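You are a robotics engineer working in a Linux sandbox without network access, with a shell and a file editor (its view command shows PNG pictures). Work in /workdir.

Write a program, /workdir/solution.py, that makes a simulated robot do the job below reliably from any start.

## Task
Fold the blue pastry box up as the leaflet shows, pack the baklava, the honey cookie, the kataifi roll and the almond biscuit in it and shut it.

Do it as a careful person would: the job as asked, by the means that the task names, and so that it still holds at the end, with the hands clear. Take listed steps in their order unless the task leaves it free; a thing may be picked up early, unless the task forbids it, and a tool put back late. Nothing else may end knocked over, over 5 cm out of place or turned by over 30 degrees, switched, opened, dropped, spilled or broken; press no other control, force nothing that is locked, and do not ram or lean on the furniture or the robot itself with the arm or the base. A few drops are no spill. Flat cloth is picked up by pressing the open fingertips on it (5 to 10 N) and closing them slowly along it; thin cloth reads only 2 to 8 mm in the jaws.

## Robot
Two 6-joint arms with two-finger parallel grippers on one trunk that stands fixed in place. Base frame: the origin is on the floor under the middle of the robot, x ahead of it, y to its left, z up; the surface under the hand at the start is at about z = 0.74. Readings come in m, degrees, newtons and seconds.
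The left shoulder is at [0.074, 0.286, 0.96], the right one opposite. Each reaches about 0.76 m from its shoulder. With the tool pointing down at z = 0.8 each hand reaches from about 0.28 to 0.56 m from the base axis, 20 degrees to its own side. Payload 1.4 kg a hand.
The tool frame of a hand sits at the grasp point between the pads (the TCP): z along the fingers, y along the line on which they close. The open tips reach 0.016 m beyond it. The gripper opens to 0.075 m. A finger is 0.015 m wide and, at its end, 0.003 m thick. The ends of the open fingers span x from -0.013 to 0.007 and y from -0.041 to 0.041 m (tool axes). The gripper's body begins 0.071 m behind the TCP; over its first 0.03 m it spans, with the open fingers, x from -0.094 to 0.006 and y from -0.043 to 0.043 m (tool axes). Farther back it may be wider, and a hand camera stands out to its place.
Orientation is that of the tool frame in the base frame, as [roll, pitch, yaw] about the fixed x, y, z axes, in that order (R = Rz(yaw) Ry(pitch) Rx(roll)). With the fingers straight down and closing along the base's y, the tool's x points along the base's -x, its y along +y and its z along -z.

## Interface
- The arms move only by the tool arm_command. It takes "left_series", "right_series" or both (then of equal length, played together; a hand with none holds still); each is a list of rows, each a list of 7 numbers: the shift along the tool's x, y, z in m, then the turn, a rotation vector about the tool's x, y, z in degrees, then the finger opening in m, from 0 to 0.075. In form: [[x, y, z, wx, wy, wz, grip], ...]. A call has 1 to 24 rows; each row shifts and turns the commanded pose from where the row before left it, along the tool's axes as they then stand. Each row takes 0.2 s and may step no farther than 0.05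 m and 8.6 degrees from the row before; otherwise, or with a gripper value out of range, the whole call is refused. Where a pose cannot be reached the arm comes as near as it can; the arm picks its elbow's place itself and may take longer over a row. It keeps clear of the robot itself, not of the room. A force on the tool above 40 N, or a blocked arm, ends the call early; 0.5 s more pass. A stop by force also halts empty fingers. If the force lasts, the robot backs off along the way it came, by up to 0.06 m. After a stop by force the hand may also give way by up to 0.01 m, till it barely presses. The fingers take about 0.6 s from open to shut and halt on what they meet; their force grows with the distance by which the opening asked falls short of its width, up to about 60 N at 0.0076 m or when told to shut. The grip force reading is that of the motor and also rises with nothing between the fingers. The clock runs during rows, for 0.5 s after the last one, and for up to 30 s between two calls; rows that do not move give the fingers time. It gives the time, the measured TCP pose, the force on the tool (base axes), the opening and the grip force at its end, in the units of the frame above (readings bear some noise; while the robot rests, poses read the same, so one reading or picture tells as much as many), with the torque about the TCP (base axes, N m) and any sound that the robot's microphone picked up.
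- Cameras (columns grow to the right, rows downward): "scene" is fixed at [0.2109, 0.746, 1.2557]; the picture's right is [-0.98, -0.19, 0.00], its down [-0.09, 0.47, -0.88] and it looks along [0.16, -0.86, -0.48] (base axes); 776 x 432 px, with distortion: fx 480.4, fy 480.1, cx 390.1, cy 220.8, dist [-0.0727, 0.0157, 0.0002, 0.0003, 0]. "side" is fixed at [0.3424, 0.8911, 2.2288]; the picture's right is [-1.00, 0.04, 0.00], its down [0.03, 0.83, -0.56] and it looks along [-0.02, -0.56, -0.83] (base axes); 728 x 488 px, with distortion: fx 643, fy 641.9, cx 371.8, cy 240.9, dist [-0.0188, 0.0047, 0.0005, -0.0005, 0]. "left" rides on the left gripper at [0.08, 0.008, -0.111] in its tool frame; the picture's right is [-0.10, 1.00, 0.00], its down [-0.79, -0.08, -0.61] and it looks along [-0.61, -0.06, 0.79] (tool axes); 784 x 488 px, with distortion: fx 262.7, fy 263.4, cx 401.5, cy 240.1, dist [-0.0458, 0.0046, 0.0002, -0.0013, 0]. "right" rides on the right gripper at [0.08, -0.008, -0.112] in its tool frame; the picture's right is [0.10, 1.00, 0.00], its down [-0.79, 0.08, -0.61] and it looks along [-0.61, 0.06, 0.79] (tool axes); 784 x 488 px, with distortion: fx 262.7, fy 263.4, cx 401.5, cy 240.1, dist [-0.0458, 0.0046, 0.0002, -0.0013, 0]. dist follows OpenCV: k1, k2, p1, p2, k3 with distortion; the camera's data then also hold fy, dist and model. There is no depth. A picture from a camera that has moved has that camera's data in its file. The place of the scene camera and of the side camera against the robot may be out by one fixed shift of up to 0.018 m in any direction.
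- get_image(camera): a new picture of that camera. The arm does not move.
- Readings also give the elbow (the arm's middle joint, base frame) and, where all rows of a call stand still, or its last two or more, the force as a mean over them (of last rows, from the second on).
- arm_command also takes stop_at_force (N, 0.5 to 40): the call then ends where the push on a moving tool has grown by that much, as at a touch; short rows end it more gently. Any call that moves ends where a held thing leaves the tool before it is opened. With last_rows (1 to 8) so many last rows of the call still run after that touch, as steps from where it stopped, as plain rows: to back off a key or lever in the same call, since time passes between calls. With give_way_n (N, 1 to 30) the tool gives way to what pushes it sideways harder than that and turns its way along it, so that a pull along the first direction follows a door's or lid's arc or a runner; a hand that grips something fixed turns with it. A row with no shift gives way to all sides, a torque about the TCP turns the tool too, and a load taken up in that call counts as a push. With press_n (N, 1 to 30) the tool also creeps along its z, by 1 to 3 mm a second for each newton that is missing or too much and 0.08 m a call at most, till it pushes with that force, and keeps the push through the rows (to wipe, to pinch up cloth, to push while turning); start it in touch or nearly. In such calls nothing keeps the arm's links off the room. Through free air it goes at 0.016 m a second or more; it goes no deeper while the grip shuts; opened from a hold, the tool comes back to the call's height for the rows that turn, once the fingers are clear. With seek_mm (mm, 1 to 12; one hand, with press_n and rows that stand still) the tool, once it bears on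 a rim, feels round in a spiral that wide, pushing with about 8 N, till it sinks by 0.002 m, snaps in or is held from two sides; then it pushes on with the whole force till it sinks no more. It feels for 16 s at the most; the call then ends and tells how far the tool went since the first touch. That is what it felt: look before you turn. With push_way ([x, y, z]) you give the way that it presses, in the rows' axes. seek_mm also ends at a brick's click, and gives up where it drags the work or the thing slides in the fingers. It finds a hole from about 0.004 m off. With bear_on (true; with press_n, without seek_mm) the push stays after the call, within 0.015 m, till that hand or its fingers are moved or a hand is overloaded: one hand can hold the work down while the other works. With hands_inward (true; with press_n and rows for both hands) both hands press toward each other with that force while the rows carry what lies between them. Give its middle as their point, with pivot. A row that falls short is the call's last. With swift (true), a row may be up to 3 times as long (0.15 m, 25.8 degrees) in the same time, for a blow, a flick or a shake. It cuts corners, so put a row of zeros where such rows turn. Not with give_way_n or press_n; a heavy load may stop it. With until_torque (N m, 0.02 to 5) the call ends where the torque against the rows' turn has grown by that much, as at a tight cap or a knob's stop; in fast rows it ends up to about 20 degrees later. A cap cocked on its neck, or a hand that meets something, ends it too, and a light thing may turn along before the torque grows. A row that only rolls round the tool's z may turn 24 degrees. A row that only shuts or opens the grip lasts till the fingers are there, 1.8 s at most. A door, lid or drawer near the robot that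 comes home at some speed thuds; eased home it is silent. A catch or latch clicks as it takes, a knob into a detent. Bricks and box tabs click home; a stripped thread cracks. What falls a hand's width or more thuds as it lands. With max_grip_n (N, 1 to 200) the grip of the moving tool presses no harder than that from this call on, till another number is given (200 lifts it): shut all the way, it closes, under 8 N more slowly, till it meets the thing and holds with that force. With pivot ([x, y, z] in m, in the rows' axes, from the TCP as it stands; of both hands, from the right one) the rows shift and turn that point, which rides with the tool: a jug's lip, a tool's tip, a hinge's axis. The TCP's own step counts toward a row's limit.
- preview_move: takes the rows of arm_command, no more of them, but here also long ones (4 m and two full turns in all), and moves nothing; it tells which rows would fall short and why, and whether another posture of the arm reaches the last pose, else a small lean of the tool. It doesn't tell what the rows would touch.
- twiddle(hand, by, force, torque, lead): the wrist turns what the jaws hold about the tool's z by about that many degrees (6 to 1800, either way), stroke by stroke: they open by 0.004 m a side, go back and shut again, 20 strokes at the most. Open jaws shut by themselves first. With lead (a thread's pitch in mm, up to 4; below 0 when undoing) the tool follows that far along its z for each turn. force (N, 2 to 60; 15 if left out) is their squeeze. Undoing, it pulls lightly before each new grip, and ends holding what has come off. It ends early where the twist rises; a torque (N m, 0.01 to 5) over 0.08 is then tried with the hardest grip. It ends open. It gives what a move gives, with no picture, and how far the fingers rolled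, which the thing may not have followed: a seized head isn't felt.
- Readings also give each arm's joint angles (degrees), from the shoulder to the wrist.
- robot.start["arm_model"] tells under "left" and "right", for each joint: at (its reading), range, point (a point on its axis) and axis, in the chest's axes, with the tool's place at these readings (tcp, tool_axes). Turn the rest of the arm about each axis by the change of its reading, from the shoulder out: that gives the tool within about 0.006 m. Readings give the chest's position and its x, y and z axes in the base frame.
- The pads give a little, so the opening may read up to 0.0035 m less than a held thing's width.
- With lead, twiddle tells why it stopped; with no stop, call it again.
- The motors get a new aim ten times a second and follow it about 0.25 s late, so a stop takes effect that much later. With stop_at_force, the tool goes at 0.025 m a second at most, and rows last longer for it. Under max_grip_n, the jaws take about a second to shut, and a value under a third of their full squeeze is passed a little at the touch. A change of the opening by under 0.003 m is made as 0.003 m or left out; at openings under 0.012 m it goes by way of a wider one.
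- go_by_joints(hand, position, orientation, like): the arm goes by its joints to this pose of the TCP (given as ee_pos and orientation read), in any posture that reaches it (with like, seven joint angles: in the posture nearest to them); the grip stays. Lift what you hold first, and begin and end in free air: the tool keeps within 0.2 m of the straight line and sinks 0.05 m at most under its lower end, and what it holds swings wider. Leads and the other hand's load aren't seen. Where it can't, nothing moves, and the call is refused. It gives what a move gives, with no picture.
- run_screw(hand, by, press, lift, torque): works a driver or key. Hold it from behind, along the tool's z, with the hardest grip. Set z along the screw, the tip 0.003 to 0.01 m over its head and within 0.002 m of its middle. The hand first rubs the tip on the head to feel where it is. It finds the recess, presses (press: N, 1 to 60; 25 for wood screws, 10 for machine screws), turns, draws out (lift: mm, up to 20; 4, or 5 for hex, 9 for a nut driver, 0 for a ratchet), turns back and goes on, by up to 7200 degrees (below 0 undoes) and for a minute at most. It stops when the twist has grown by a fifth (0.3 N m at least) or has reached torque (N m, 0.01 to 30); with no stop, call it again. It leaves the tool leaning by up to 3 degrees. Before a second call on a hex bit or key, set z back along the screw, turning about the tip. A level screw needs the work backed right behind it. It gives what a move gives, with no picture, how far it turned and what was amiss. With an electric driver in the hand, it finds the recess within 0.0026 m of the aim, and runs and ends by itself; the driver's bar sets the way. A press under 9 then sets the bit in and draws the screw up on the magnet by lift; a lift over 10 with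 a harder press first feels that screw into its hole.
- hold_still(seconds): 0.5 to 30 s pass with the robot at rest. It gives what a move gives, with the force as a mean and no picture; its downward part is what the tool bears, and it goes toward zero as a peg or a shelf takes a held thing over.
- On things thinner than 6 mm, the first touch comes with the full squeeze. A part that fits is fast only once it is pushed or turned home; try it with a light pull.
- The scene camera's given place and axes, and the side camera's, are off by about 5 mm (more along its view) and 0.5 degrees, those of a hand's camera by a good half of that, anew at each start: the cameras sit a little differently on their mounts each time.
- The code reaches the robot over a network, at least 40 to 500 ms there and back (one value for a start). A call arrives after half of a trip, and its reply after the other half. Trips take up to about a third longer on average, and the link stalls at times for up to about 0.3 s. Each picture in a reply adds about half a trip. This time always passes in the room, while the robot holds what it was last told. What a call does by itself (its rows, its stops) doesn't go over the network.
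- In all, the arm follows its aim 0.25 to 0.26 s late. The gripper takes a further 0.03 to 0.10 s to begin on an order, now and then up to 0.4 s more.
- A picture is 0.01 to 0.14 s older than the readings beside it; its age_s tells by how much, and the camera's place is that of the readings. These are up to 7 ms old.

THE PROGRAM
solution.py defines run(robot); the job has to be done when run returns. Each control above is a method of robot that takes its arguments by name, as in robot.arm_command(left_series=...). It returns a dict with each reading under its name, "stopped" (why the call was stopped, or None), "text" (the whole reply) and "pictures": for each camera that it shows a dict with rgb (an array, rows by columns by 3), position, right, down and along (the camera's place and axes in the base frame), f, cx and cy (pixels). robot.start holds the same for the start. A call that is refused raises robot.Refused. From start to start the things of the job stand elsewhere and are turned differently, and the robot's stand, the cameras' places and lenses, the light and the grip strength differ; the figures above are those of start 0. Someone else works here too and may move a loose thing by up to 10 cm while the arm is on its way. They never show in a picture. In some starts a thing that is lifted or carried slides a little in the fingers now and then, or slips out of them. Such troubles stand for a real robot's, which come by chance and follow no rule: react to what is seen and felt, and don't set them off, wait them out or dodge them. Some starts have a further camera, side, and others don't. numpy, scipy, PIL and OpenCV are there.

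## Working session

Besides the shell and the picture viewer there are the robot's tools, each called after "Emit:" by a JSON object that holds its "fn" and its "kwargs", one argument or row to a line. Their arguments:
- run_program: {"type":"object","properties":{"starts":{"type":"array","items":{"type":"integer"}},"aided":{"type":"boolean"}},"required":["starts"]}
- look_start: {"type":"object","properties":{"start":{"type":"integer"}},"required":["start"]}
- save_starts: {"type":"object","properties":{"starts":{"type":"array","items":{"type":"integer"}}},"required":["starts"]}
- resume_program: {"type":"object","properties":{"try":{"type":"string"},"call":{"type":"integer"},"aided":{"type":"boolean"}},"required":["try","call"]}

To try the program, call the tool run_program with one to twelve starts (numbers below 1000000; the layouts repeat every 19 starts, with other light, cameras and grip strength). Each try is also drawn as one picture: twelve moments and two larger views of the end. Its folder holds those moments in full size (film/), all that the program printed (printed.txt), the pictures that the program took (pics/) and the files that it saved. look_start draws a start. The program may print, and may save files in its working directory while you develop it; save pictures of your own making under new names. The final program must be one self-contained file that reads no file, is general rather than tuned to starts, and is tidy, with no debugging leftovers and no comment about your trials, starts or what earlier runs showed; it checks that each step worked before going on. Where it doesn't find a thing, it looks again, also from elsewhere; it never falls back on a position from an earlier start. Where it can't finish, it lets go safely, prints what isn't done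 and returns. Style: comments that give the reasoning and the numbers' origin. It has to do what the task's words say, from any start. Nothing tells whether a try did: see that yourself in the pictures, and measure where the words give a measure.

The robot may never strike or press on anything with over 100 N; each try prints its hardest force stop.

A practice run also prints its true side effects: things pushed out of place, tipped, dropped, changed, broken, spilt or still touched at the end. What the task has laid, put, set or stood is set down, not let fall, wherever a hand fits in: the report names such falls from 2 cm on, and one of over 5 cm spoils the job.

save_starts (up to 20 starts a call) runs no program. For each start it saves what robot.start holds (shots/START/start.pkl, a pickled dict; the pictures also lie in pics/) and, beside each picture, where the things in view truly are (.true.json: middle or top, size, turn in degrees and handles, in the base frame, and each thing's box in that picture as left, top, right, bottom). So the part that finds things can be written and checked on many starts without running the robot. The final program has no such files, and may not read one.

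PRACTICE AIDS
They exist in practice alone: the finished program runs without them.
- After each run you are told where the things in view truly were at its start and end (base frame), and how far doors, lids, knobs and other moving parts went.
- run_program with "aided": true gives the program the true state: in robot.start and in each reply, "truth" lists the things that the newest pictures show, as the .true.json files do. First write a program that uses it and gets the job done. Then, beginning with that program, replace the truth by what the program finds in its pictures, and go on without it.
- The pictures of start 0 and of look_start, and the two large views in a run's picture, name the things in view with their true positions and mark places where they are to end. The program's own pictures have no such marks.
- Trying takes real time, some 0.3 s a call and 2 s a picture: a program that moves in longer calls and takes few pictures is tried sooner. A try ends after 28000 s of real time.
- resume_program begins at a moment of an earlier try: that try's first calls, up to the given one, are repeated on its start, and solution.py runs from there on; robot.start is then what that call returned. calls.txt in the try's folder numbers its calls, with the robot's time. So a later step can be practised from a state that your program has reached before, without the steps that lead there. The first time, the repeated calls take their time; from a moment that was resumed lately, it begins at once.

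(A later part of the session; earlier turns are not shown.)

```bash
cd /workdir/src && cat p5_folds.py p6_pastries.py
```

```text
# ------------------------------------------------------------------- folds
#
# A crease springs back to a little over half of the angle it was bent to, so
# each one is bent well beyond where it is to stay. Flaps are pushed with the
# small force that their crease takes (about 0.45 N m per m of crease): the
# wrists give 6 mm for every newton that is not allowed for.

class Panel:
    """A panel of the carton's right half, in the carton's frame, with the creases
    from the floor out to it at these angles."""

    def __init__(self, name, *angles):
        carton, link = Carton((0, 0, 0), 90), name
        for angle in angles[::-1]:
            carton.angles[link], link = angle, PANELS[link][0]
        (shift, turn), (_, hinge, axis, _) = carton.frames()[NAMES.index(name)], PANELS[name]
        self.origin = shift + turn @ [*hinge, 0]
        self.along, self.out, self.inward = turn @ abs(axis), turn @ np.cross(Z, axis), turn @ Z

    def at(self, along, out, inward=0):
        """The point so far along the crease, out from it and off the panel's middle."""
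        return self.origin + along * self.along + out * self.out + inward * self.inward


def pinch(hand, panel, along, out, slant, gap=0.0006, finger=0, rows=1):
    """The fingers on both faces of a panel, coming over its free edge at a slant."""
    c, s = cos_sin(slant)
    y, z = panel.inward, -c * panel.out - s * panel.along
    return hand.way(panel.at(along, out, finger * HALF_CARD), np.array([np.cross(y, z), y, z]).T,
                    gap, finger, spot=PAD, rows=rows)


def close_on(way):
    """Brings the open fingers to a pinch and shuts them gently."""
    return [way.but(gap=0.04, rows=2), way.but(gap=0.012, rows=3), way.but(rows=2)]


def end_flap(outer, curl):
    """The inner wall, with the outer one at this angle and both top creases bent by curl in all."""
    return Panel('right inner', outer, curl / 2, curl / 2)


UR, UL, RL = 0.04, 0.035, 14


class Folder(Bench):
    """The folds, in the leaflet's order. Each begins and ends with both hands free."""

    def __init__(self, robot):
        super().__init__(robot)
        self.right, self.left = self.hands[1], self.hands[-1]
        self.locked = set()

    def let_go(self):
        """Eases off, opens a little and rises straight out of the carton."""
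        for height in (0, 0.13):
            self.move(*[hand.here(max(self.carton.place[2] + height - hand.arm.way.point[2], 0) * Z,
                                  gap=max(hand.arm.way.gap, 0.02), rows=3) for hand in self.hands.values()],
                      max_grip_n=200)

    def hold_floor(self, hand, force=13):
        return [hand.way((0.1, 0, 0.1), lean(90, 35))] + hand.press((0.052, 0, 0.002), lean(90, 35), force, top=0.07)

    def lift_edge(self, hand, flap, along, length, pitch, rises):
        """Sets the outer fingertip on the table beside a flat flap and pushes it into the
        cut edge; the edge then follows the fingertip up by friction."""
        def tip(angle, out, push, down=0, height=0, attitude=(pitch, 5), rows=1):
            return hand.way(flap(angle).at(along, out) + (height - HALF_CARD) * Z, lean(0, *attitude), 0.04, -1,
                            -push * flap(angle).out - down * Z, rows=rows)

        self.move(tip(0, length + 0.003, 0, height=0.09), tip(0, length + 0.003, 0, height=0.03))
        self.glance()
        beside, edge = length + 0.003, length - 0.002
        self.move(tip(0, beside, 0, height=0.007), tip(0, beside, 0, rows=2), tip(0, beside, 0, 4))
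        return [tip(0, edge, 6, 3, rows=4), tip(0, edge, 5, 1.5), tip(0, edge, 5)] + [
            tip(angle, edge, push, attitude=attitude) for angle, push, attitude in rises]

    def raise_back(self):
        """The back wall has no free edge but its ears', so it is turned up by its right
        ear, in strokes of the 52 degrees that the wrist allows."""
        self.place(0.3, 0.41, 0.004, (-5, 20))
        right = self.right

        def ear(angle, back=0):
            return Panel('right back ear', back, angle)

        def under(angle, out, roll=30, push=0):
            return right.way(ear(angle).at(0.078, out), lean(0, 5, roll), 0.04, -1, -push * ear(angle).out)

        def grip(back, start, angle=60, out=0.026):
            return pinch(right, ear(angle, back), 0.0815, out, start + 6, finger=-1)

        self.move(*self.hold_floor(self.left))
        if self.angles['back'] < 12:
            rises = [(angle, 5 if angle < 38 else 1, (5, 5)) for angle in (6, 16, 26, 34, 38)]
            self.move(*self.lift_edge(right, ear, 0.078, 0.049, 5, rises), under(36, 0.057, 8), under(20, 0.062, 20),
                      under(3, 0.059), under(2, 0.051), under(3, 0.044),
                      *[under(angle, 0.04, push=1) for angle in steps(-2, 58, 11)])
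        else:
            self.move(*[grip(self.angles['back'], self.angles['back'], 25, out).but(gap=0.04) for out in (0.09, 0.026)])
        for _ in range(3):
            start = max(self.angles['back'], 0)
            peak = min(start + 52, 88)
            self.move(*close_on(grip(start, start)))
            self.move(*[grip(back, start) for back in steps(start, peak, 8)])
            self.wait(2)
            self.move(*[grip(back, start) for back in steps(peak, peak / 2, 8)],
                      grip(peak / 2, start, 45).but(gap=0.04, rows=3))
            self.angles.update({'back': peak / 2, 'right back ear': 30})
            self.glance('back')
            if peak == 88 or self.angles['back'] < 12:
                break
        self.move(grip(self.angles['back'], start, 45, 0.075).but(gap=0.03))

    def raise_front(self):
        """Pushing the back wall down tips the floor's front up, and a finger goes under the
        front wall. It then bends it right over, to 153 degrees. The two fingertips work
        as near each other as the hands allow, or the carton would turn between them."""
        self.place(0.39, 0.44, 0.002, (-3, 35))
        right, left, back = self.right, self.left, self.angles['back']

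        def on_back(angle, off=0.001):
            return left.way(Panel('back', angle).at(0.04, 0.04, off), lean(90, 38, -8))

        def before(v, z=0.009, push=0, rows=1):     # pushed along the table, the tip would jam
            return right.way((UR, v, z), face(90, -45, 35), 0.075, 1, (0, push, push), rows=rows)

        def behind(angle, share=1):
            out = np.interp(angle, [0, 45, 100], [0.025, 0.032, 0.036])
            moment = 0.02 + 0.075 * np.radians(max(angle, 24 + 0.47 * angle))
            force = share * moment / max(out, np.interp(angle, [35, 50], [0.048, 0.03]))
            return right.way(Panel('front', angle).at(UR, out, -0.001),
                             face(90, np.interp(angle, [50, 100, 170], [-45, -25, -15]), np.interp(angle, [50, 100], [35, 40])),
                             np.interp(angle, [30, 100], [0.075, 0.028]), 1, force * Panel('front', max(angle, 45)).inward)

        floor = left.way((UL, 0.018, 0.002), lean(90, 39, RL), rows=4)
        approach = [right.way((0.15, -0.02, 0.11), lean(45, 25, 10), 0.05),
                    right.way((0.1, -0.1, 0.08), lean(90, 25, -20), 0.075, 1), before(-0.112, 0.03), before(-0.112)]
        if self.angles['front'] < 20:
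            self.move(left.way((0.1, 0, 0.1), lean(90, 35)), on_back(back, 0.025), on_back(back, 0.006), *approach)
            self.move(*[on_back(angle) for angle in steps(back, back - 16, 4)])
            self.move(before(-0.078, rows=4))
            self.move(*[on_back(angle) for angle in steps(back - 16, back + 4, 7)], on_back(back, 0.012),
                      floor.but(point=floor.point + 0.03 * Z, rows=1), floor)
        else:
            self.move(*[floor.but(point=floor.point + height * Z, rows=1) for height in (0.1, 0.04)], floor)
            self.move(*approach)
        self.move(floor.but(force=-17 * Z), before(-0.078, 0.006, 0.8, 5))
        self.angles['front'] = max(self.angles['front'], 26)
        self.glance()
        self.move(*[behind(angle) for angle in steps(12, 120, 9)])
        self.angles['front'] = 117
        self.glance('front')
        self.move(*[behind(angle) for angle in steps(120, 156, 8)])
        self.wait(6)                    # a crease that is held takes more of a set
        self.move(*[behind(angle, max(angle - 100, 0) / 56) for angle in steps(156, 65, 14)])
        self.move(right.here((0, -0.01, 0.03)), right.way((0.11, -0.09, 0.08), lean(90, 28), 0.02, -1))
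        self.angles['front'] = 88

    def fold_ears(self, side):
        """A fingertip sweeps each ear of this end in, to 173 degrees; it stays at about 95."""
        self.place(0.372, 0.41, 0, (-3, 3))
        hand = self.hands[side]
        front, back = end_panel('front ear', side), end_panel('back ear', side)

        def at_front(angle, share=1, rise=0):
            ear, knots = Panel('right front ear', 90, angle), [-55, 0, 30, 60, 90, 120, 150, 175]
            point = ear.at(-0.0627, 0.037, -np.interp(angle, [0, 90, 180], [0.005, 0.004, 0.005]))
            attitude = [np.interp(angle, knots, values) for values in (
                (45, 15, 0, -10, 0, 15, 25, 30), (28, 31, 33, 28, 15, 2, -5, -10), (5, 25, 28, 30, 30, 30, 30, 30))]
            return hand.way(point + [np.interp(angle, [-55, 0], [0.018, 0]), 0, rise], lean(*attitude),
                            force=share * (0.2 + max(angle, 0) / 100) * ear.inward)

        def at_back(angle, share=1, out=0.037, rise=0, rows=1):
            ear = Panel('right back ear', self.angles['back'], angle)
            point = ear.at(np.interp(angle, [0, 60], [0.0805, 0.0655]), out,
                           -np.interp(angle, [0, 60, 100], [0.009, 0.004, 0.002])) + rise * Z
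            return hand.way(np.maximum(point, (-1, -1, 0.003)), lean(0, 20, np.interp(angle, [60, 120], [30, 15])), 0.04, -1,
                            share * (0.2 + angle / 100) * ear.inward, rows=rows)

        def sweep(touch, start, rise):
            self.move(*[touch(angle) for angle in steps(start, 173, 12)])
            self.wait(4)
            self.move(*[touch(angle, max(angle - 100, 0) / 75) for angle in steps(173, 72, 15)], touch(72, 0, rise=rise))

        self.move(*self.hold_floor(self.hands[-side]))
        if self.angles[front] < 60:
            self.move(at_front(-55, 0, 0.06), at_front(-55, 0))
            self.glance()
            sweep(at_front, -55, 0.065)
            self.angles[front] = 95
        if self.angles[back] < 60:
            start = self.angles[back] - 5
            self.move(at_back(start, 0, 0.062, 0.05))
            self.glance('back')
            self.move(at_back(start, 0, 0.062, 0.008), at_back(start, 0, 0.06, rows=2), at_back(start, 0, 0.04, rows=3))
            sweep(at_back, start, 0.05)
            self.angles[back] = 95
        if side < 0:
            self.stand_front(hand)

    def stand_front(self, hand):
        """Folding the ears leans the front wall out; a push stands it up again."""
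        def behind(angle, rise=0, push=0, rows=1):
            return hand.way(Panel('front', angle).at(0.06, 0.04, -0.004) + rise * Z, lean(90, 30, -20),
                            force=push * V, rows=rows)

        self.move(behind(55, 0.05), behind(55), behind(96, push=0.5, rows=5), behind(96, push=0.5))
        self.move(behind(70, rows=2), behind(70, 0.05))
        self.angles['front'] = 88

    def clamp_back(self):
        """The back wall would spring back to 45 degrees. The right hand turns it upright by
        its ear, and the left keeps it so by pinching the left ear while it holds the floor."""
        right, left = self.right, self.left

        def turn_up(start, peak, above):
            def grip(back):
                return pinch(right, Panel('right back ear', back, 90), 0.0815, 0.022, start)

            self.move(grip(start).but(point=grip(start).point + above * Z, gap=0.04), *close_on(grip(start)))
            self.move(*[grip(back) for back in steps(start, peak, 7)])
            return grip

        self.move(left.way((0.12, -0.03, 0.11), lean(45, 30), 0.04), left.way((0.0983, 0, 0.09), lean(0, 38), 0.045),
                  *left.press((0.0983, 0.011, 0.002), lean(0, 40), 12, 0.045, 0.075),
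                  right.way((0.11, 0.04, 0.11), lean(0, 5), 0.04))
        self.glance('back')
        if self.angles['back'] < 40:
            grip = turn_up(self.angles['back'], 78, 0.04)
            self.move(*[grip(back) for back in steps(78, 41, 8)], grip(41).but(gap=0.03, rows=3))
            turn_up(41, 91, 0)
        else:
            turn_up(self.angles['back'], 91, 0.04)
        self.move(left.here(force=-3 * Z, gap=0.012, rows=4), left.here(force=-3 * Z, gap=0.0006, rows=2),
                  left.here(force=-12 * Z, gap=0.0006, rows=2))
        self.move(right.here(gap=0.03, rows=2), right.here((0, -0.03, 0.05), gap=0.03),
                  right.way((0.15, -0.01, 0.09), lean(0, 25, 5), 0.04, -1))
        self.angles['back'] = 88

    def curl_end(self, hand):
        """Lifts the end flap, slips a finger under it and pushes it up, so that it stays
        high enough for both fingers to get behind it."""
        def under(u, z, push, rows=1):
            return hand.way((u, -0.012, z), lean(0, 18, 30), 0.04, -1, -push * U, rows=rows)

        def behind(outer, curl, out=0.036, off=0.003, push=1):
            flap = end_flap(outer, curl)
            return hand.way(flap.at(-0.012, out, -off), lean(0, np.interp(outer + curl, [0, 80], [20, 30]), 30), 0.04, -1,
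                            push * flap.inward)

        rises = [(5, 5, (8, 5)), (13, 5, (9, 9)), (21, 5, (11, 15)), (27, 5, (13, 21))]
        self.move(*self.lift_edge(hand, lambda angle: Panel('right inner', 0, 0, angle), -0.012, 0.0485, 8, rises))
        self.move(under(0.196, 0.02, 3), under(0.19, 0.012, 2.5, 3))
        self.move(behind(5, 28, off=0.01), behind(14, 30, off=0.006), behind(24, 32), behind(35, 34))
        self.move(*[behind(outer, 36) for outer in steps(35, 90, 11)], behind(90, 48, 0.033), behind(90, 62, 0.03))
        self.wait(1)
        self.move(behind(80, 40, push=0), behind(60, 30, push=0), behind(40, 22, push=0))

    def roll_end(self, hand):
        """One finger keeps the outer wall upright while the other rolls the inner wall
        over the ears; both then squeeze it home, where its two tabs click in."""
        def rolling(outer, curl, out, roll, push, gap=None, off=0.003, rows=1):
            flap, wall = end_flap(outer, curl), Panel('right outer', outer)
            point, turn = flap.at(-0.006, out, -off), face(0, roll, 33)
            gap = gap or (0.0012 + (point - wall.origin) @ wall.inward) / (turn[:, 1] @ wall.inward)
            return hand.way(point, turn, gap, 1, push * np.minimum(flap.inward, (0, 0, 1)), rows=rows)

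        def astride(gap, z=0.011, push=0, rows=1):
            return hand.way((0.0981, -0.006, z), lean(0, 33), gap, force=-push * Z, rows=rows)

        self.move(rolling(46, 18, 0.034, 38, 0, 0.01, 0.017))
        self.move(rolling(52, 20, 0.032, 38, 0, 0.02), rolling(70, 28, 0.031, 38, 0.5, 0.04, rows=2),
                  rolling(88, 38, 0.03, 38, 0.5, 0.055, rows=2), rolling(90, 60, 0.03, 36, 1, 0.058, rows=2),
                  rolling(90, 80, 0.031, 34, 1.5, 0.052, rows=2))
        self.move(rolling(90, 98, 0.034, 27, 2), rolling(90, 115, 0.037, 15, 2), rolling(90, 135, 0.04, 3, 2),
                  rolling(90, 152, 0.042, 0, 0.5, off=0.002, rows=2), rolling(90, 162, 0.042, 0, 0, off=0.002))
        self.move(astride(0.008), astride(0), astride(0, rows=2))
        self.move(astride(0, rows=2), astride(0, 0.008, 6, 3), astride(0, 0.002, 10, 4), max_grip_n=6)
        self.move(hand.here(gap=0.02, rows=3), max_grip_n=200)

    def close_end(self, side):
        hand, names = self.hands[side], [end_panel(name, side) for name in ('outer', 'top', 'inner')]
        if side > 0:
            self.place(0.36, 0.41, 0, (-4, 4), [(u, v, 0) for u in (-0.215, 0.215) for v in (-0.04, 0.02)])
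            self.clamp_back()
        else:                           # astride the right end, the inner finger on the floor
            self.move(*[way.but(finger=1) for way in self.right.press((0.048, -0.006, 0.002), face(0, -3, 33), 16, 0.065, 0.09)])
        for _ in range(3):
            if self.angles[names[0]] < 25:
                self.curl_end(hand)
                self.angles.update(zip(names, (48, 10, 10)))
            self.move(hand.way((0.178, -0.006, 0.088), face(0, 30, 33), 0.04, -1),
                      hand.way((0.165, -0.006, 0.105), face(0, 30, 33), 0.02, 1),
                      hand.way((0.185, -0.006, 0.1), face(0, 35, 33), 0.01, 1))
            self.glance(names[0], names[2])
            if self.angles[names[0]] > 25:
                clicks = self.rig.clicks
                self.roll_end(hand)
                if self.rig.clicks >= clicks + 2:
                    self.locked.add(side)
                    self.angles.update(dict.fromkeys(names, 90))
                return

    def hold_front(self, hand):
        """Astride the front wall, clear of the lid's wings."""
        return [hand.way((0.12, -0.055, 0.11), lean(90, 40), 0.03),
                *hand.press((0.047, -0.0535, 0.002), lean(90, 35), 14, 0.03, 0.075)]

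    def fold_wing(self, side):
        """Turns the wing by a pinch as far as the wrist goes, then squeezes it flat to the lid."""
        hand = self.hands[side]

        def grip(angle, gap=0.0006, along=0.1654, out=0.027, rows=1):
            return pinch(hand, Panel('right wing', back, lid, angle), along, out, 42, gap, rows=rows)

        def squeeze(u, front, behind, push=0, rows=1):
            return hand.way(Panel('lid', back, lid).at(0.0925 + u, 0.055, front), face(90, 90 - back - lid, 50),
                            front + behind, 1, -push * U, spot=(-0.002, 0, 0.015), rows=rows)

        self.move(*self.hold_front(self.hands[-side]), hand.way((0.16, 0, 0.12), lean(30, 35), 0.04))
        self.glance('lid')
        back, lid, start = self.angles['back'], self.angles['lid'], self.angles[end_panel('wing', side)]
        if start < 45:
            self.move(grip(start, 0.04, 0.1834, 0.075), *close_on(grip(start)))
            self.move(*[grip(angle) for angle in steps(start, 106, 8)])
            self.wait(1)
            self.move(*[grip(angle) for angle in steps(106, 65, 8)], grip(65, 0.03, rows=3), grip(65, 0.03, 0.1734, 0.065))
        self.move(squeeze(0.06, 0.035, 0.015), squeeze(0.035, 0.025, 0.018), squeeze(0.012, 0.025, 0.016),
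                  squeeze(0, 0.025, 0.012, 1), squeeze(-0.013, 0.025, 0.007, 1), squeeze(-0.022, 0.022, 0.003, 0.5),
                  squeeze(-0.027, 0.012, 0.002, rows=2), squeeze(-0.028, 0.004, 0.001, rows=2))
        self.wait(2)
        self.move(squeeze(-0.024, 0.022, 0.006, rows=2), squeeze(-0.01, 0.028, 0.012), squeeze(0.03, 0.028, 0.016))
        self.angles[end_panel('wing', side)] = 98

    def fold_tuck(self):
        """Bends the tuck flap to 115 degrees. Half of that turn comes from leaning the lid
        back, which also leaves the box open for packing."""
        def grip(lid, tuck, gap=0.0006, out=0.024, rows=1):
            return pinch(self.right, Panel('tuck', self.angles['back'], lid, tuck), 0.03, out, 22, gap, rows=rows)

        self.move(*self.hold_front(self.left), self.right.way((0.14, 0.02, 0.21), lean(90, 35, -5), 0.05))
        self.glance('lid')
        start = np.array([self.angles['lid'], max(self.angles['tuck'], 10)])
        self.move(grip(*start, 0.05, 0.07), *close_on(grip(*start)))
        self.move(*[grip(*start + t * ((-65, 115) - start)) for t in steps(0, 1, 0.1)])
        self.wait(2)
        self.move(*[grip(-65 + 28 * t, 115 - 50 * t) for t in steps(0, 1, 0.2)], grip(-37, 65, 0.04, rows=3),
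                  grip(-37, 65, 0.04, 0.07))
        self.move(self.right.way((0.17, 0.03, 0.22), lean(60, 25), 0.04))
        self.angles.update(lid=-29, tuck=61)

    def folds(self):
        """Each fold's name, action, the creases it may move, and the sign that it is done."""
        def bent(least, *names):
            return lambda: min(self.angles[name] for name in names) > least

        folds = [('raise the back wall', self.raise_back, ['back', 'right back ear'], bent(30, 'back')),
                 ('raise the front wall', self.raise_front, ['back', 'front'], bent(72, 'front'))]
        for side in (1, -1):
            ears = [end_panel('front ear', side), end_panel('back ear', side)]
            folds.append(('fold in the ' + end_panel('ears', side), partial(self.fold_ears, side),
                          ['back', 'front'] + ears, bent(60, *ears)))
        for side in (1, -1):
            folds.append(('lock the ' + end_panel('end', side), partial(self.close_end, side),
                          ['back', 'lid', end_panel('outer', side), end_panel('inner', side)],
                          lambda side=side: side in self.locked))
        for side in (-1, 1):
            wing = end_panel('wing', side)
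            folds.append(('fold the ' + wing, partial(self.fold_wing, side), ['lid', wing], bent(85, wing)))
        return folds + [('fold the tuck flap', self.fold_tuck, ['lid', 'tuck'], bent(50, 'tuck'))]

    def attempt(self, action, loose, done):
        """Does a step, looks at what came of it, and repeats it up to three times."""
        for _ in range(4):
            try:
                action()
            except Trouble as trouble:
                print('Trouble:', trouble)
            self.let_go()
            self.inspect(*loose)
            if done():
                return
        raise Trouble('it did not take in four tries')


# ---------------------------------------------------------------- pastries

PIXEL = 0.002                           # of the maps in which pastries are sought
FOOD_LEVEL = 0.018                      # halfway up what shows above the paper case


class Pastry:
    """A pastry's foot, the direction of its long side, and how plainly it was seen."""

    def __init__(self, place, yaw, contrast, colours):
        self.place, self.yaw, self.contrast, self.colours = place, yaw, contrast, colours


def square(half):
    side = np.arange(-int(half / PIXEL), int(half / PIXEL) + 1) * PIXEL
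    return np.stack(np.meshgrid(side, side, indexing='ij'), -1)


def oval(points, yaw, length, width):
    """Which points lie in a box with rounded corners about the origin."""
    return (abs(points @ rot(Z, yaw)[:2, :2] / [length / 2, width / 2]) ** 3).sum(-1) < 1


def least_warm(views, points):
    """Each point's colours in the view where it is least warm (the wood's warmth being 1,
    unseen points' 9). That removes glare, and warm things at other levels."""
    layers = []
    for view in views:
        view.locate()
        colours, pixels = view.colours(), view.project(points)
        colours[..., 2] /= np.median(colours[is_wood(colours), 2]) if is_wood(colours).any() else 90
        layers.append(sample(cv2.GaussianBlur(colours, (0, 0), 0.8), pixels))
        clear = 1 - cv2.dilate(view.own_hand(), np.ones((17, 17))).astype(np.float32)
        layers[-1][sample(clear, pixels) < 0.99, 2] = 9
    layers = np.array(layers)
    return np.take_along_axis(layers, layers[..., 2:].argmin(0)[None], 0)[0]


def pastry_scores(warmth, yaw):
    """By how much a pastry-sized core is warmer than what is on each side of it: its
    case with the dark gap inside, or else the dish."""
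    def mean(part):
        return cv2.filter2D(warmth, -1, (part / part.sum()).astype(np.float32))

    near = square(0.037)
    along, across = np.moveaxis(near @ rot(Z, yaw)[:2, :2], 2, 0)
    sector = (np.degrees(np.arctan2(1.7 * across, along)) + 30) % 360 // 60
    core, *rims = [oval(near, yaw, 0.04 + more, 0.017 + more) for more in (0, 0.012, 0.02, 0.029)]
    around = [np.minimum(*[mean(outer & ~inner & (sector == i)) for inner, outer in zip(rims, rims[1:])])
              for i in range(6)]
    return np.minimum(mean(core & (along > 0)), mean(core & (along < 0))) - np.sort(around, 0)[-2:].mean(0)


def find_pastries(views, middle, reach):
    """The pastries within reach of a point at their foot's level, the plainest first."""
    cells = square(reach + 0.04)
    colours = least_warm(views, middle + np.dstack([cells, np.full(cells.shape[:2], FOOD_LEVEL)]))
    seen = colours[..., 2] < 9
    warmth = np.where(seen, np.clip(colours[..., 2], 0, 1), 0.5).astype(np.float32)
    scores = np.array([pastry_scores(warmth, yaw) for yaw in range(0, 180, 10)])
    best, found = scores.max(0) * seen * (abs(cells) < reach).all(2), []
    while best.max() > 0.15:
        cell = np.unravel_index(best.argmax(), best.shape)
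        at, yaw = cells[cell], 10 * scores.argmax(0)[cell]
        level = np.median(warmth[oval(cells - at, yaw, 0.04, 0.017)]) - 0.5 * best[cell]
        for _ in range(3):
            blob = oval(cells - at, yaw, 0.062, 0.038) & (warmth > level)
            at, (x, y) = cells[blob].mean(0), np.linalg.eigh(np.cov(cells[blob].T))[1][:, 1]
            yaw = np.degrees(np.arctan2(y, x))
        found.append(Pastry(middle + [*at, 0], yaw, best[cell], np.median(colours[blob], 0)))
        best[oval(cells - at, yaw, 0.09, 0.06) | oval(cells - cells[cell], 0, 0.02, 0.02)] = 0
    global DBG; DBG = warmth, np.max(scores, 0)
    return found
```

```bash
cd /workdir/src && cat dbg.py x3.py rd.py rf.py dry.py off.py t8.py t11.py t13.py
```

```text
# ======================================================= development only
import pickle, time, traceback, os, glob
np.set_printoptions(precision=4, suppress=True, linewidth=200)
LOG = open('log.txt', 'w')
def say(*a): LOG.write(' '.join(map(str, a)) + '\n'); LOG.flush()
def I(x, k=1): return np.round(np.array(x) * k).astype(int).tolist()
SHORT = {n: ''.join(w[0] for w in n.split()) + ('' if ' ' in n else n[1]) for n in NAMES}
class Spy:
    """records every reply (pictures stay in pics/) and keeps the newest truth"""
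    def __init__(s, robot, n=0):
        s.r, s.start, s.n, s.rec, s.truth, s.Refused = robot, robot.start, n, [], {}, getattr(robot, 'Refused', Exception)
        s.gauge, s.fresh, s.said, s.clock = None, set(), {}, 0; s.note('start', robot.start)
    def note(s, name, r):
        if name in ('start', 'get_image'): s.fresh = s.fresh | {t['name'] for t in r.get('truth') or []}
        else: s.fresh = set()
        for t in r.get('truth') or []: s.truth[t['name']] = t
        s.clock = r.get('clock', s.clock)
        s.rec.append((name, {k: ({c: {a: b for a, b in p.items() if a != 'rgb'} for c, p in v.items()} if k == 'pictures' else v) for k, v in r.items()}))
        if r.get('stopped'): say('  STOP', s.n, str(r['stopped'])[:110])
        if 'heard' in r.get('text', ''): say('  ', s.n, re.findall('heard:.*', r['text']))
    def __getattr__(s, name):
        if name.startswith('__'): raise AttributeError(name)
        def call(**k):
            r = getattr(s.r, name)(**k); s.n += 1; s.note(name, r); return r
        return call
    def save(s): pickle.dump(s.rec, open('rec.pkl', 'wb'))
def true_carton(spy):
    t = spy.truth.get('blue pastry box')
    if not t: return None
    a = np.radians(t['yaw']); num = den = 0; ang = dict.fromkeys(NAMES, 0.0); fresh = set()
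    for n, x in spy.truth.items():
        if 'now' in x and n.startswith('blue pastry box '):
            k = n[16:]; key = k.replace('lid wing', 'wing').replace('wall top', 'top').replace(' wall', '').replace(' flap', ''); ang[key] = x['now']
            if n in spy.fresh: fresh.add(key)
            r0 = {'left outer wall': (-0.1005, 0), 'right outer wall': (0.1005, 0), 'front wall': (0, -0.0535), 'back wall': (0, 0.0535)}.get(k)
            if r0 and n in spy.fresh:
                r0 = rot(Z, t['yaw'])[:2, :2] @ r0; e = np.array(x['pivot'][:2]) - t['centre'][:2] - r0; num += r0[0] * e[1] - r0[1] * e[0]; den += r0 @ r0
    c = Carton([*t['centre'][:2], 0.74], wrap(np.degrees(a + num / (den + 0.01)) + 90), ang); c.fresh = fresh
    return c
def gauged(spy, p):
    (t, ty), (m, my) = spy.gauge; return m + rot(Z, my - ty) @ (np.r_[p[:2], t[2]] - t)
def versus(b):
    T = true_carton(b.robot); c = b.carton
    if T is None or b.robot.gauge is None: return 'at %s %.1f %s' % (I(c.place[:2], 1e3), c.yaw, ' '.join('%s%d' % (SHORT[n], a) for n, a in c.angles.items() if abs(a) > 5))
    (t, ty), (m, my) = b.robot.gauge
    return 'at %s %.1f err %s %.1f  %s' % (I(c.place[:2], 1e3), c.yaw, I((c.place - gauged(b.robot, T.place))[:2], 1e3), wrap(c.yaw - T.yaw - my + ty),
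        ' '.join('%s%.0f%s' % (SHORT[n], c.angles[n], '/%.0f' % T.angles[n] if n in T.fresh else '') for n in NAMES if abs(c.angles[n] - b.robot.said.get(n, 0)) > 6 or (n in T.fresh and abs(T.angles[n] - c.angles[n]) > 6)))
def watch(cls, name, after):
    f = getattr(cls, name)
    def g(s, *a, **k):
        r = f(s, *a, **k); after(s, r, *a, **k); return r
    setattr(cls, name, g)
LAST = [None]
watch(Fit, 'refine', lambda f, r, *a: LAST.__setitem__(0, f))
def on_fit(b, ok, views, loose, reach):
    f = LAST[0]
    say(' look%d' % len(views) if ok else ' NOFIT%d' % len(views), b.robot.n, 'm%d/%.0f' % (f.matches, f.misfit() * 1e3), versus(b)); b.robot.said = dict(b.angles)
def prior(f):
    def g(b, views, loose, reach):
        b.robot.rec.append(('fit', dict(n=len(views), loose=loose, reach=reach, carton=vars(b.carton.copy()), views=[(v.exerted, v.width, v.slack) for v in views if v], errors={k: a.errors.copy() for k, a in b.rig.arms.items()}, gauge=b.robot.gauge))); return f(b, views, loose, reach)
    return g
Bench.fit = prior(Bench.fit)
def keep(b, name):
    say('KEEP', name, b.robot.n, 't=%.0f' % b.robot.clock)
    pickle.dump(dict(arms={k: {**vars(a), 'way': {**vars(a.way), 'arm': None}} for k, a in b.rig.arms.items()}, carton=vars(b.carton), table=vars(b.table), gauge=b.robot.gauge, n=b.robot.n,
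        more={k: v for k, v in vars(b).items() if k in ('locked', 'packed', 'pastries')}), open('ck_%s.pkl' % name, 'wb'))
def restore(robot, cls, run, name):
    d = pickle.load(open('/workdir/runs/%s/ck_%s.pkl' % (run, name), 'rb')); first = pickle.load(open('/workdir/shots/0/start.pkl', 'rb'))
    spy = Spy(robot, d['n']); spy.start = first; b = cls(spy); spy.gauge = d['gauge']
    for k, a in b.rig.arms.items(): vars(a).update(d['arms'][k]); a.way = Way(**{**d['arms'][k]['way'], 'arm': a})
    b.carton.place, b.carton.yaw = d['carton']['place'], d['carton']['yaw']; b.angles.update(d['carton']['angles']); vars(b).update(d['more'])
    b.table = Table.__new__(Table); vars(b.table).update(d['table']); spy.rec.append(('restore', d)); return b
print = say
def on_cal(b, views, *a):
    T = true_carton(b.robot); say(' cal', len(b.calibration.sights), I(b.carton.place, 1e3), round(b.carton.yaw, 1), T and (I(b.carton.place - T.place, 1e3), round(wrap(b.carton.yaw - T.yaw), 1)))
    if T: b.robot.gauge = (T.place, T.yaw), (b.carton.place.copy(), b.carton.yaw)
watch(Bench, 'fit', on_fit); watch(Bench, 'calibrate', on_cal)
watch(Bench, 'slide', lambda b, r, route: say(' slid', len(route), 'to', I(b.carton.place[:2], 1e3), b.carton.yaw, 'goal', I(route[-1] * [1e3, 1e3, 1])))
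def go(b,first=0,last=99):
    for i,(name,action,loose,done) in enumerate(b.folds()):
        if first<=i<=last: keep(b,str(i)); say('#',name); b.attempt(action,loose,done)
    keep(b,str(min(last,i)+1))
def start(robot):
    b=Folder(Spy(robot)); return b
def run(robot):
    b=restore(robot,Folder,*FROM) if FROM else start(robot)
    try:
        if not FROM:
            b.survey(); b.place(0.30,0.41,0.004,(-5,20))
            b.calibrate(LOW_POSES,b.carton.place[1],(0.006,1.2))
        go(b,int(FROM[1]) if FROM else 0,LAST_STEP)
    except Exception: say(traceback.format_exc()[-500:])
    finally: b.robot.save()
import pickle,sys,numpy as np
run,a,b=sys.argv[1],int(sys.argv[2]),int(sys.argv[3])
rec=pickle.load(open('/workdir/runs/%s/rec.pkl'%run,'rb')); n=0
for name,r in rec:
    if name=='restore': n=r['n']
    if name in('fit','restore','start'): continue
    n+=1
    if a<=n<=b and name!='get_image':
        print(n,name[:4],'%.0f'%r['clock'],*['| %s %s F%s g%.1f'%(np.round(np.array(r[h+'_ee_pos'])*1e3).astype(int).tolist(),np.round(r[h+'_orientation']).astype(int).tolist(),np.round(r[h+'_contact_force']).astype(int).tolist(),r[h+'_gripper_width']*1e3) for h in('right','left')],*[l[:200] for l in r['text'].split('\n') if 'reach' in l])
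"""replay fits: rf.py run call [call...]  -> v/a.png"""
exec(open('/workdir/src/off.py').read())
def replay(run):
    d='/workdir/runs/'+run; rec=pickle.load(open(d+'/rec.pkl','rb')); n=0
    class R: start=pickle.load(open('/workdir/shots/0/start.pkl','rb')) if rec[1][0]=='restore' else rec[0][1]
    b=Folder(Spy(R)); rig=b.rig; views=[]; fits={}
    fs={c:[f for f in sorted(glob.glob(d+'/pics/*_%s.png'%c)) if '/000_' not in f] for c in('left','right')}
    for c in fs: k=sum(1 for name,r in rec if name=='get_image' and c in r['pictures']); fs[c]=fs[c][len(fs[c])-k:]
    for name,r in rec[1:]:
        if name=='restore':
            n=r['n']
            for k,a in rig.arms.items(): vars(a).update(r['arms'][k])
        elif name=='fit': fits.setdefault(n,[]).append((r,views[-r['n']:]))
        else:
            n+=1
            if name=='get_image':
                cam=list(r['pictures'])[0]
                if cam in fs: a=rig.arms[1 if cam=='right' else -1]; views.append((n,a,a.q,a.heading,a.width,a.force,r['pictures'][cam],fs[cam].pop(0)))
            elif 'left_ee_pos' in r: rig.take(r)
    return b,fits,views
def mkview(n,a,q,h,w,F,pic,f):
    class R: get_image=lambda camera:{'pictures':{a.name:{**pic,'rgb':np.array(Image.open(f).convert('RGB'))}}}
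    a.q,a.heading,a.width=q,h,w; F=np.array([0,0,-(F[2]-3)*(F[2]>10)]); a.way.force=F; a.exerted=a.jacobian(q)[:3].T@F; v=View(R,a); v.n=n; return v
def refit(b,entry):
    r,vs=entry
    for k,a in b.rig.arms.items(): a.errors=r['errors'][k]
    c=r['carton']; b.carton.place,b.carton.yaw=c['place'].copy(),c['yaw']; b.angles.update(c['angles'])
    vs=[mkview(*v) for v in vs]
    for v,x in zip(vs,r.get('views',[])): v.exerted,v.width,v.slack=x
    ok=b.fit(vs,r['loose'],r['reach']); return ok,LAST[0]
def overlay(f,i):
    v=f.views[i]; im=v.rgb.copy(); m=silhouette(f.carton,v,4); e=f.evidence[i]
    core,rim,ring=(g(m,np.ones((n,n)))>0 for g,n in((cv2.erode,3),(cv2.dilate,3),(cv2.dilate,9)))
    for mask,col in(((core&(e<0)),(255,0,0)),((ring&~rim&(e>0)),(255,255,0))):
        for y,x in zip(*np.nonzero(mask)): im[4*y:4*y+2,4*x:4*x+2]=col
    cv2.drawContours(im,cv2.findContours(v.own_hand(),0,1)[0],-1,(255,0,255),1)
    for c in f.carton.corners(): cv2.polylines(im,[np.clip(v.project(c),-3000,3000).astype(np.int32)],True,(0,255,0),1)
    return im
if __name__=='__main__':
    b,fits,_=replay(sys.argv[1]); ims=[]
    for n in sys.argv[2:]:
        ok,f=refit(b,fits[int(n)][0]); print(n,ok,f.matches,round(f.misfit(),3),I(f.carton.place,1e3),round(f.carton.yaw,1),{SHORT[k]:round(a) for k,a in f.carton.angles.items() if abs(a)>4})
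        ims+=[cv2.resize(overlay(f,i),None,fx=0.7,fy=0.7,interpolation=cv2.INTER_AREA) for i in range(len(f.views))]
    save(tile(ims,2))
"""dry run: a robot that follows exactly, a carton that does as planned; prints near misses"""
import sys,os,json; sys.path.insert(0,'/workdir/dev'); import geo
exec(open('/workdir/src/off.py').read())
I3=np.eye(3); Z3=np.zeros(3); TT=[0]; SHOW=[]; CRIT={}; IM=[]
SLAB=[(geo.Cvx(geo.cbox((-0.1,-0.45,0.7),(0.152,0.45,0.85)),'slab',0.02),Z3,I3)]
PC=[geo.Cvx([[u,v,z] for u,v,_ in o for z in(-0.0008,0.0008)],SHORT[n]) for n,o in zip(NAMES,OUTLINES)]
def armgeo(a,q,p,R):
    pt,_,P,_=a.chain(q); P=P+p-pt; w=p+R@[-0.044,0,-0.19]
    return [(geo.Cvx(geo.ccyl(x,y,r,6),n,0.02),Z3,I3) for x,y,r,n in((P[1],P[2],0.04,'upper'),(P[2],P[3],0.04,'fore'),(P[3],P[4],0.036,'l4'),(P[4],w,0.036,'l5'))]
class Fake:
    Refused=ValueError
    def __init__(s,n=18): s.start=pickle.load(open('/workdir/shots/%d/start.pkl'%n,'rb'))
def dry(b,skip=(),lim=0.002):
    rig=b.rig; b.robot.dry=True
    def play(paths,first,count,options):
        res={}; TT[0]+=count*0.2+0.7; tag=[f.name+':%d'%f.lineno for f in traceback.extract_stack() if f.name not in('move','play','<module>','g')][-1]
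        def note(key,v,lim):
            if v[0]<lim: res[key]=min(res.get(key,(9,)),(*v,i))
        BG=[(c,p,R) for c,(p,R) in zip(PC,b.carton.frames()) if c.name not in skip]
        for i in range(count):
            for a,path in paths.items(): a.told=a.order(*path[min(i,len(path)-1)]); a.q=a.aim; a.width=a.way.gap
            if i%2 and i<count-1: continue
            G={a:geo.hand(a.way.tcp(),a.way.turn,a.way.gap)+armgeo(a,a.aim,a.way.tcp(),a.way.turn) for a in rig.arms.values()}; note('hands',geo.dist(*G.values()),0.03)
            C={a:geo.hand(*a.told,a.way.gap)+armgeo(a,a.aim,*a.told) for a in rig.arms.values()}; d=geo.dist(*C.values()); note('cmd',d,0.035)
            if d[0]<CRIT.get(tag,(0.045,))[0]: CRIT[tag]=(d[0],d[1:],{a.name:(*a.told,a.way.gap) for a in C})
            for a in paths:
                h=a.name[0]; lo=geo.low(G[a]); note('low'+h,(lo[0]-0.74,lo[1]),0.012)
                note('slab'+h,geo.dist([g for g in G[a] if g[0].name not in('cam','upper','stalk')],SLAB),0.028); note('slabcam'+h,geo.dist([g for g in G[a] if g[0].name=='cam'],SLAB),0.008); note('marg'+h,(a.solve(a.way,a.aim)[1]/1e3,),0.0)
                if lim:
                    for g in BG: note(h+':'+g[0].name,geo.dist([x for x in G[a] if not x[0].name.endswith('_0')],[g]),lim)
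        if tag in SHOW: IM.append(np.hstack([geo.render([((90,160,255),BG)]+[(c,G[a]) for c,a in zip(((230,120,120),(90,200,90)),G)],b.carton.axes@e,b.carton.place+0.07*Z,(420,340),0.5) for e in((0.3,-1,0.5),(1,0,0.05),(0,-0.01,1))])); save(np.vstack(IM))
        if res: print(tag,'(%d):'%count,*['%s %.0f %s;'%(k,v[0]*1e3,' '.join(str(x) for x in v[1:] if x!=k.split(':')[-1]).replace('finger','f')) for k,v in res.items()])
        return count
    rig.play=play; rig.wait=b.wait=lambda s:TT.__setitem__(0,TT[0]+s)
    globals()['View']=lambda *a:None
    b.fit=lambda *a,**k:True
"""offline helpers: replay the pictures of a run"""
import os,sys,glob,json; os.makedirs('/tmp/dry',exist_ok=True); os.chdir('/tmp/dry')
exec(''.join(open(f).read() for f in sorted(glob.glob('/workdir/src/p[0-9]_*.py'))+['/workdir/src/dbg.py']))
from PIL import Image
del print
def load(run):
    d='/workdir/runs/'+run; rec=pickle.load(open(d+'/rec.pkl','rb'))
    class R: start=rec[0][1]
    rig=Rig(R); views=[]; spy=Spy(R); fs={c:[f for f in sorted(glob.glob(d+'/pics/*_%s.png'%c)) if '/000_' not in f] for c in('left','right')}
    for i,(name,r) in enumerate(rec[1:],1):
        spy.note(name,r)
        if name=='get_image':
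            cam=list(r['pictures'])[0]
            if cam not in('left','right'): continue
            r['pictures'][cam]['rgb']=np.array(Image.open(fs[cam].pop(0)).convert('RGB'))
            R.get_image=lambda camera:r; views.append(View(R,rig.arms[1 if cam=='right' else -1])); views[-1].n=i
        elif 'left_ee_pos' in r: rig.take(r)
    return rig,views,spy
def save(im,name='a'): Image.fromarray(np.clip(im,0,255).astype(np.uint8)).save('/workdir/v/%s.png'%name)
def tile(ims,n): ims=list(ims); ims+=[ims[0]*0]*(-len(ims)%n); return np.vstack([np.hstack(ims[i:i+n]) for i in range(0,len(ims),n)])
def up(m): return m[::-1,::-1]
exec(open('/workdir/src/dry.py').read())
b=Folder(Spy(Fake(18))); dry(b,lim=0); b.place=lambda *a:None; b.rig.clicks=0
re_=b.roll_end
def roll(h): re_(h); b.rig.clicks+=2
b.roll_end=roll
b.carton.place[0]=float(sys.argv[1]); b.inspect()
for name,action,loose,done in b.folds(): print('#',name,round(TT[0])); b.attempt(action,loose,done)
print(TT,open('log.txt').read())
pickle.dump(CRIT,open('/workdir/src/crit.pkl','wb')); print({k:round(v[0]*1e3) for k,v in CRIT.items()})
exec(open('/workdir/src/dry.py').read())
for UR,UL,RL in((0.04,0.035,14),(0.04,0.035,0),(0.04,0.02,20)):
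  print(UR,UL,RL)
  b=Folder(Spy(Fake(18))); dry(b,lim=0.004,skip=('fl','ro','lo','fr')); b.place=lambda *a:None
  b.carton.place[0]=0.39; b.angles.update(back=42); b.inspect(); b.raise_front()
exec(open('/workdir/src/rf.py').read().split("if __name__")[0])
PN=['baklava','honey cookie','kataifi roll','almond biscuit']
def prep(run):
    b,fits,vs=replay(run); views=[mkview(*v) for v in vs[:18 if run[:3]=='080' else 10]]
    blank=find_blank(views[:10],0.74); b.calibration.add(blank,views[:10],(0.02,4))
    rec=[r for r in pickle.load(open('/workdir/runs/%s/rec.pkl'%run,'rb')) if r[0]!='fit']; spy=Spy(type('R',(),dict(start=rec[0][1]))); T={}
    for i,(n,r) in enumerate(rec[:30]):
        spy.note(n,r); T[i]=dict(spy.truth)
        if i==15: c=true_carton(spy)
    spy.gauge=(c.place,c.yaw),(blank.place,blank.yaw)
    for v in views: v.locate()
    return b,views,spy,T,wrap(blank.yaw-c.yaw)
def report(found,spy,T,dy):
    out=[]
    for p in found:
        d=[(np.linalg.norm((p.place-gauged(spy,T[n]['centre']))[:2]),n) for n in PN if n in T]; e,n=min(d)
        out.append('%s %.2f %s'%(n[:3],p.contrast,'%s %d c%s'%(I((p.place-gauged(spy,T[n]['centre']))[:2],1e3),wrap(p.yaw-T[n]['yaw']-dy,180),I(p.colours,100)) if e<0.03 else 'FALSE %s'%I(p.place[:2],1e3)))
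    return ' | '.join(out)
if __name__=='__main__':
  ims=[]
  for run in sys.argv[1:]:
    b,views,spy,T,dy=prep(run); h=b.calibration.height
    for s in(1,-1):
        t0=time.time(); f=find_pastries([v for v in views[:10] if v.arm.side==s],np.array([0.44,-s*0.38,h+0.005]),0.25); print(run,s,'%.1fs'%(time.time()-t0),report(f,spy,T[15],dy)); ims.append(up(DBG[0])*300)
    for v in views[10:]:
        p=v.arm.true_pose(v.q,v.heading)[0]; f=find_pastries([v],np.array([*p[:2],h+0.005]),0.1); print('  ',v.n,report(f,spy,T[v.n],dy))
  save(tile(ims,4))
```

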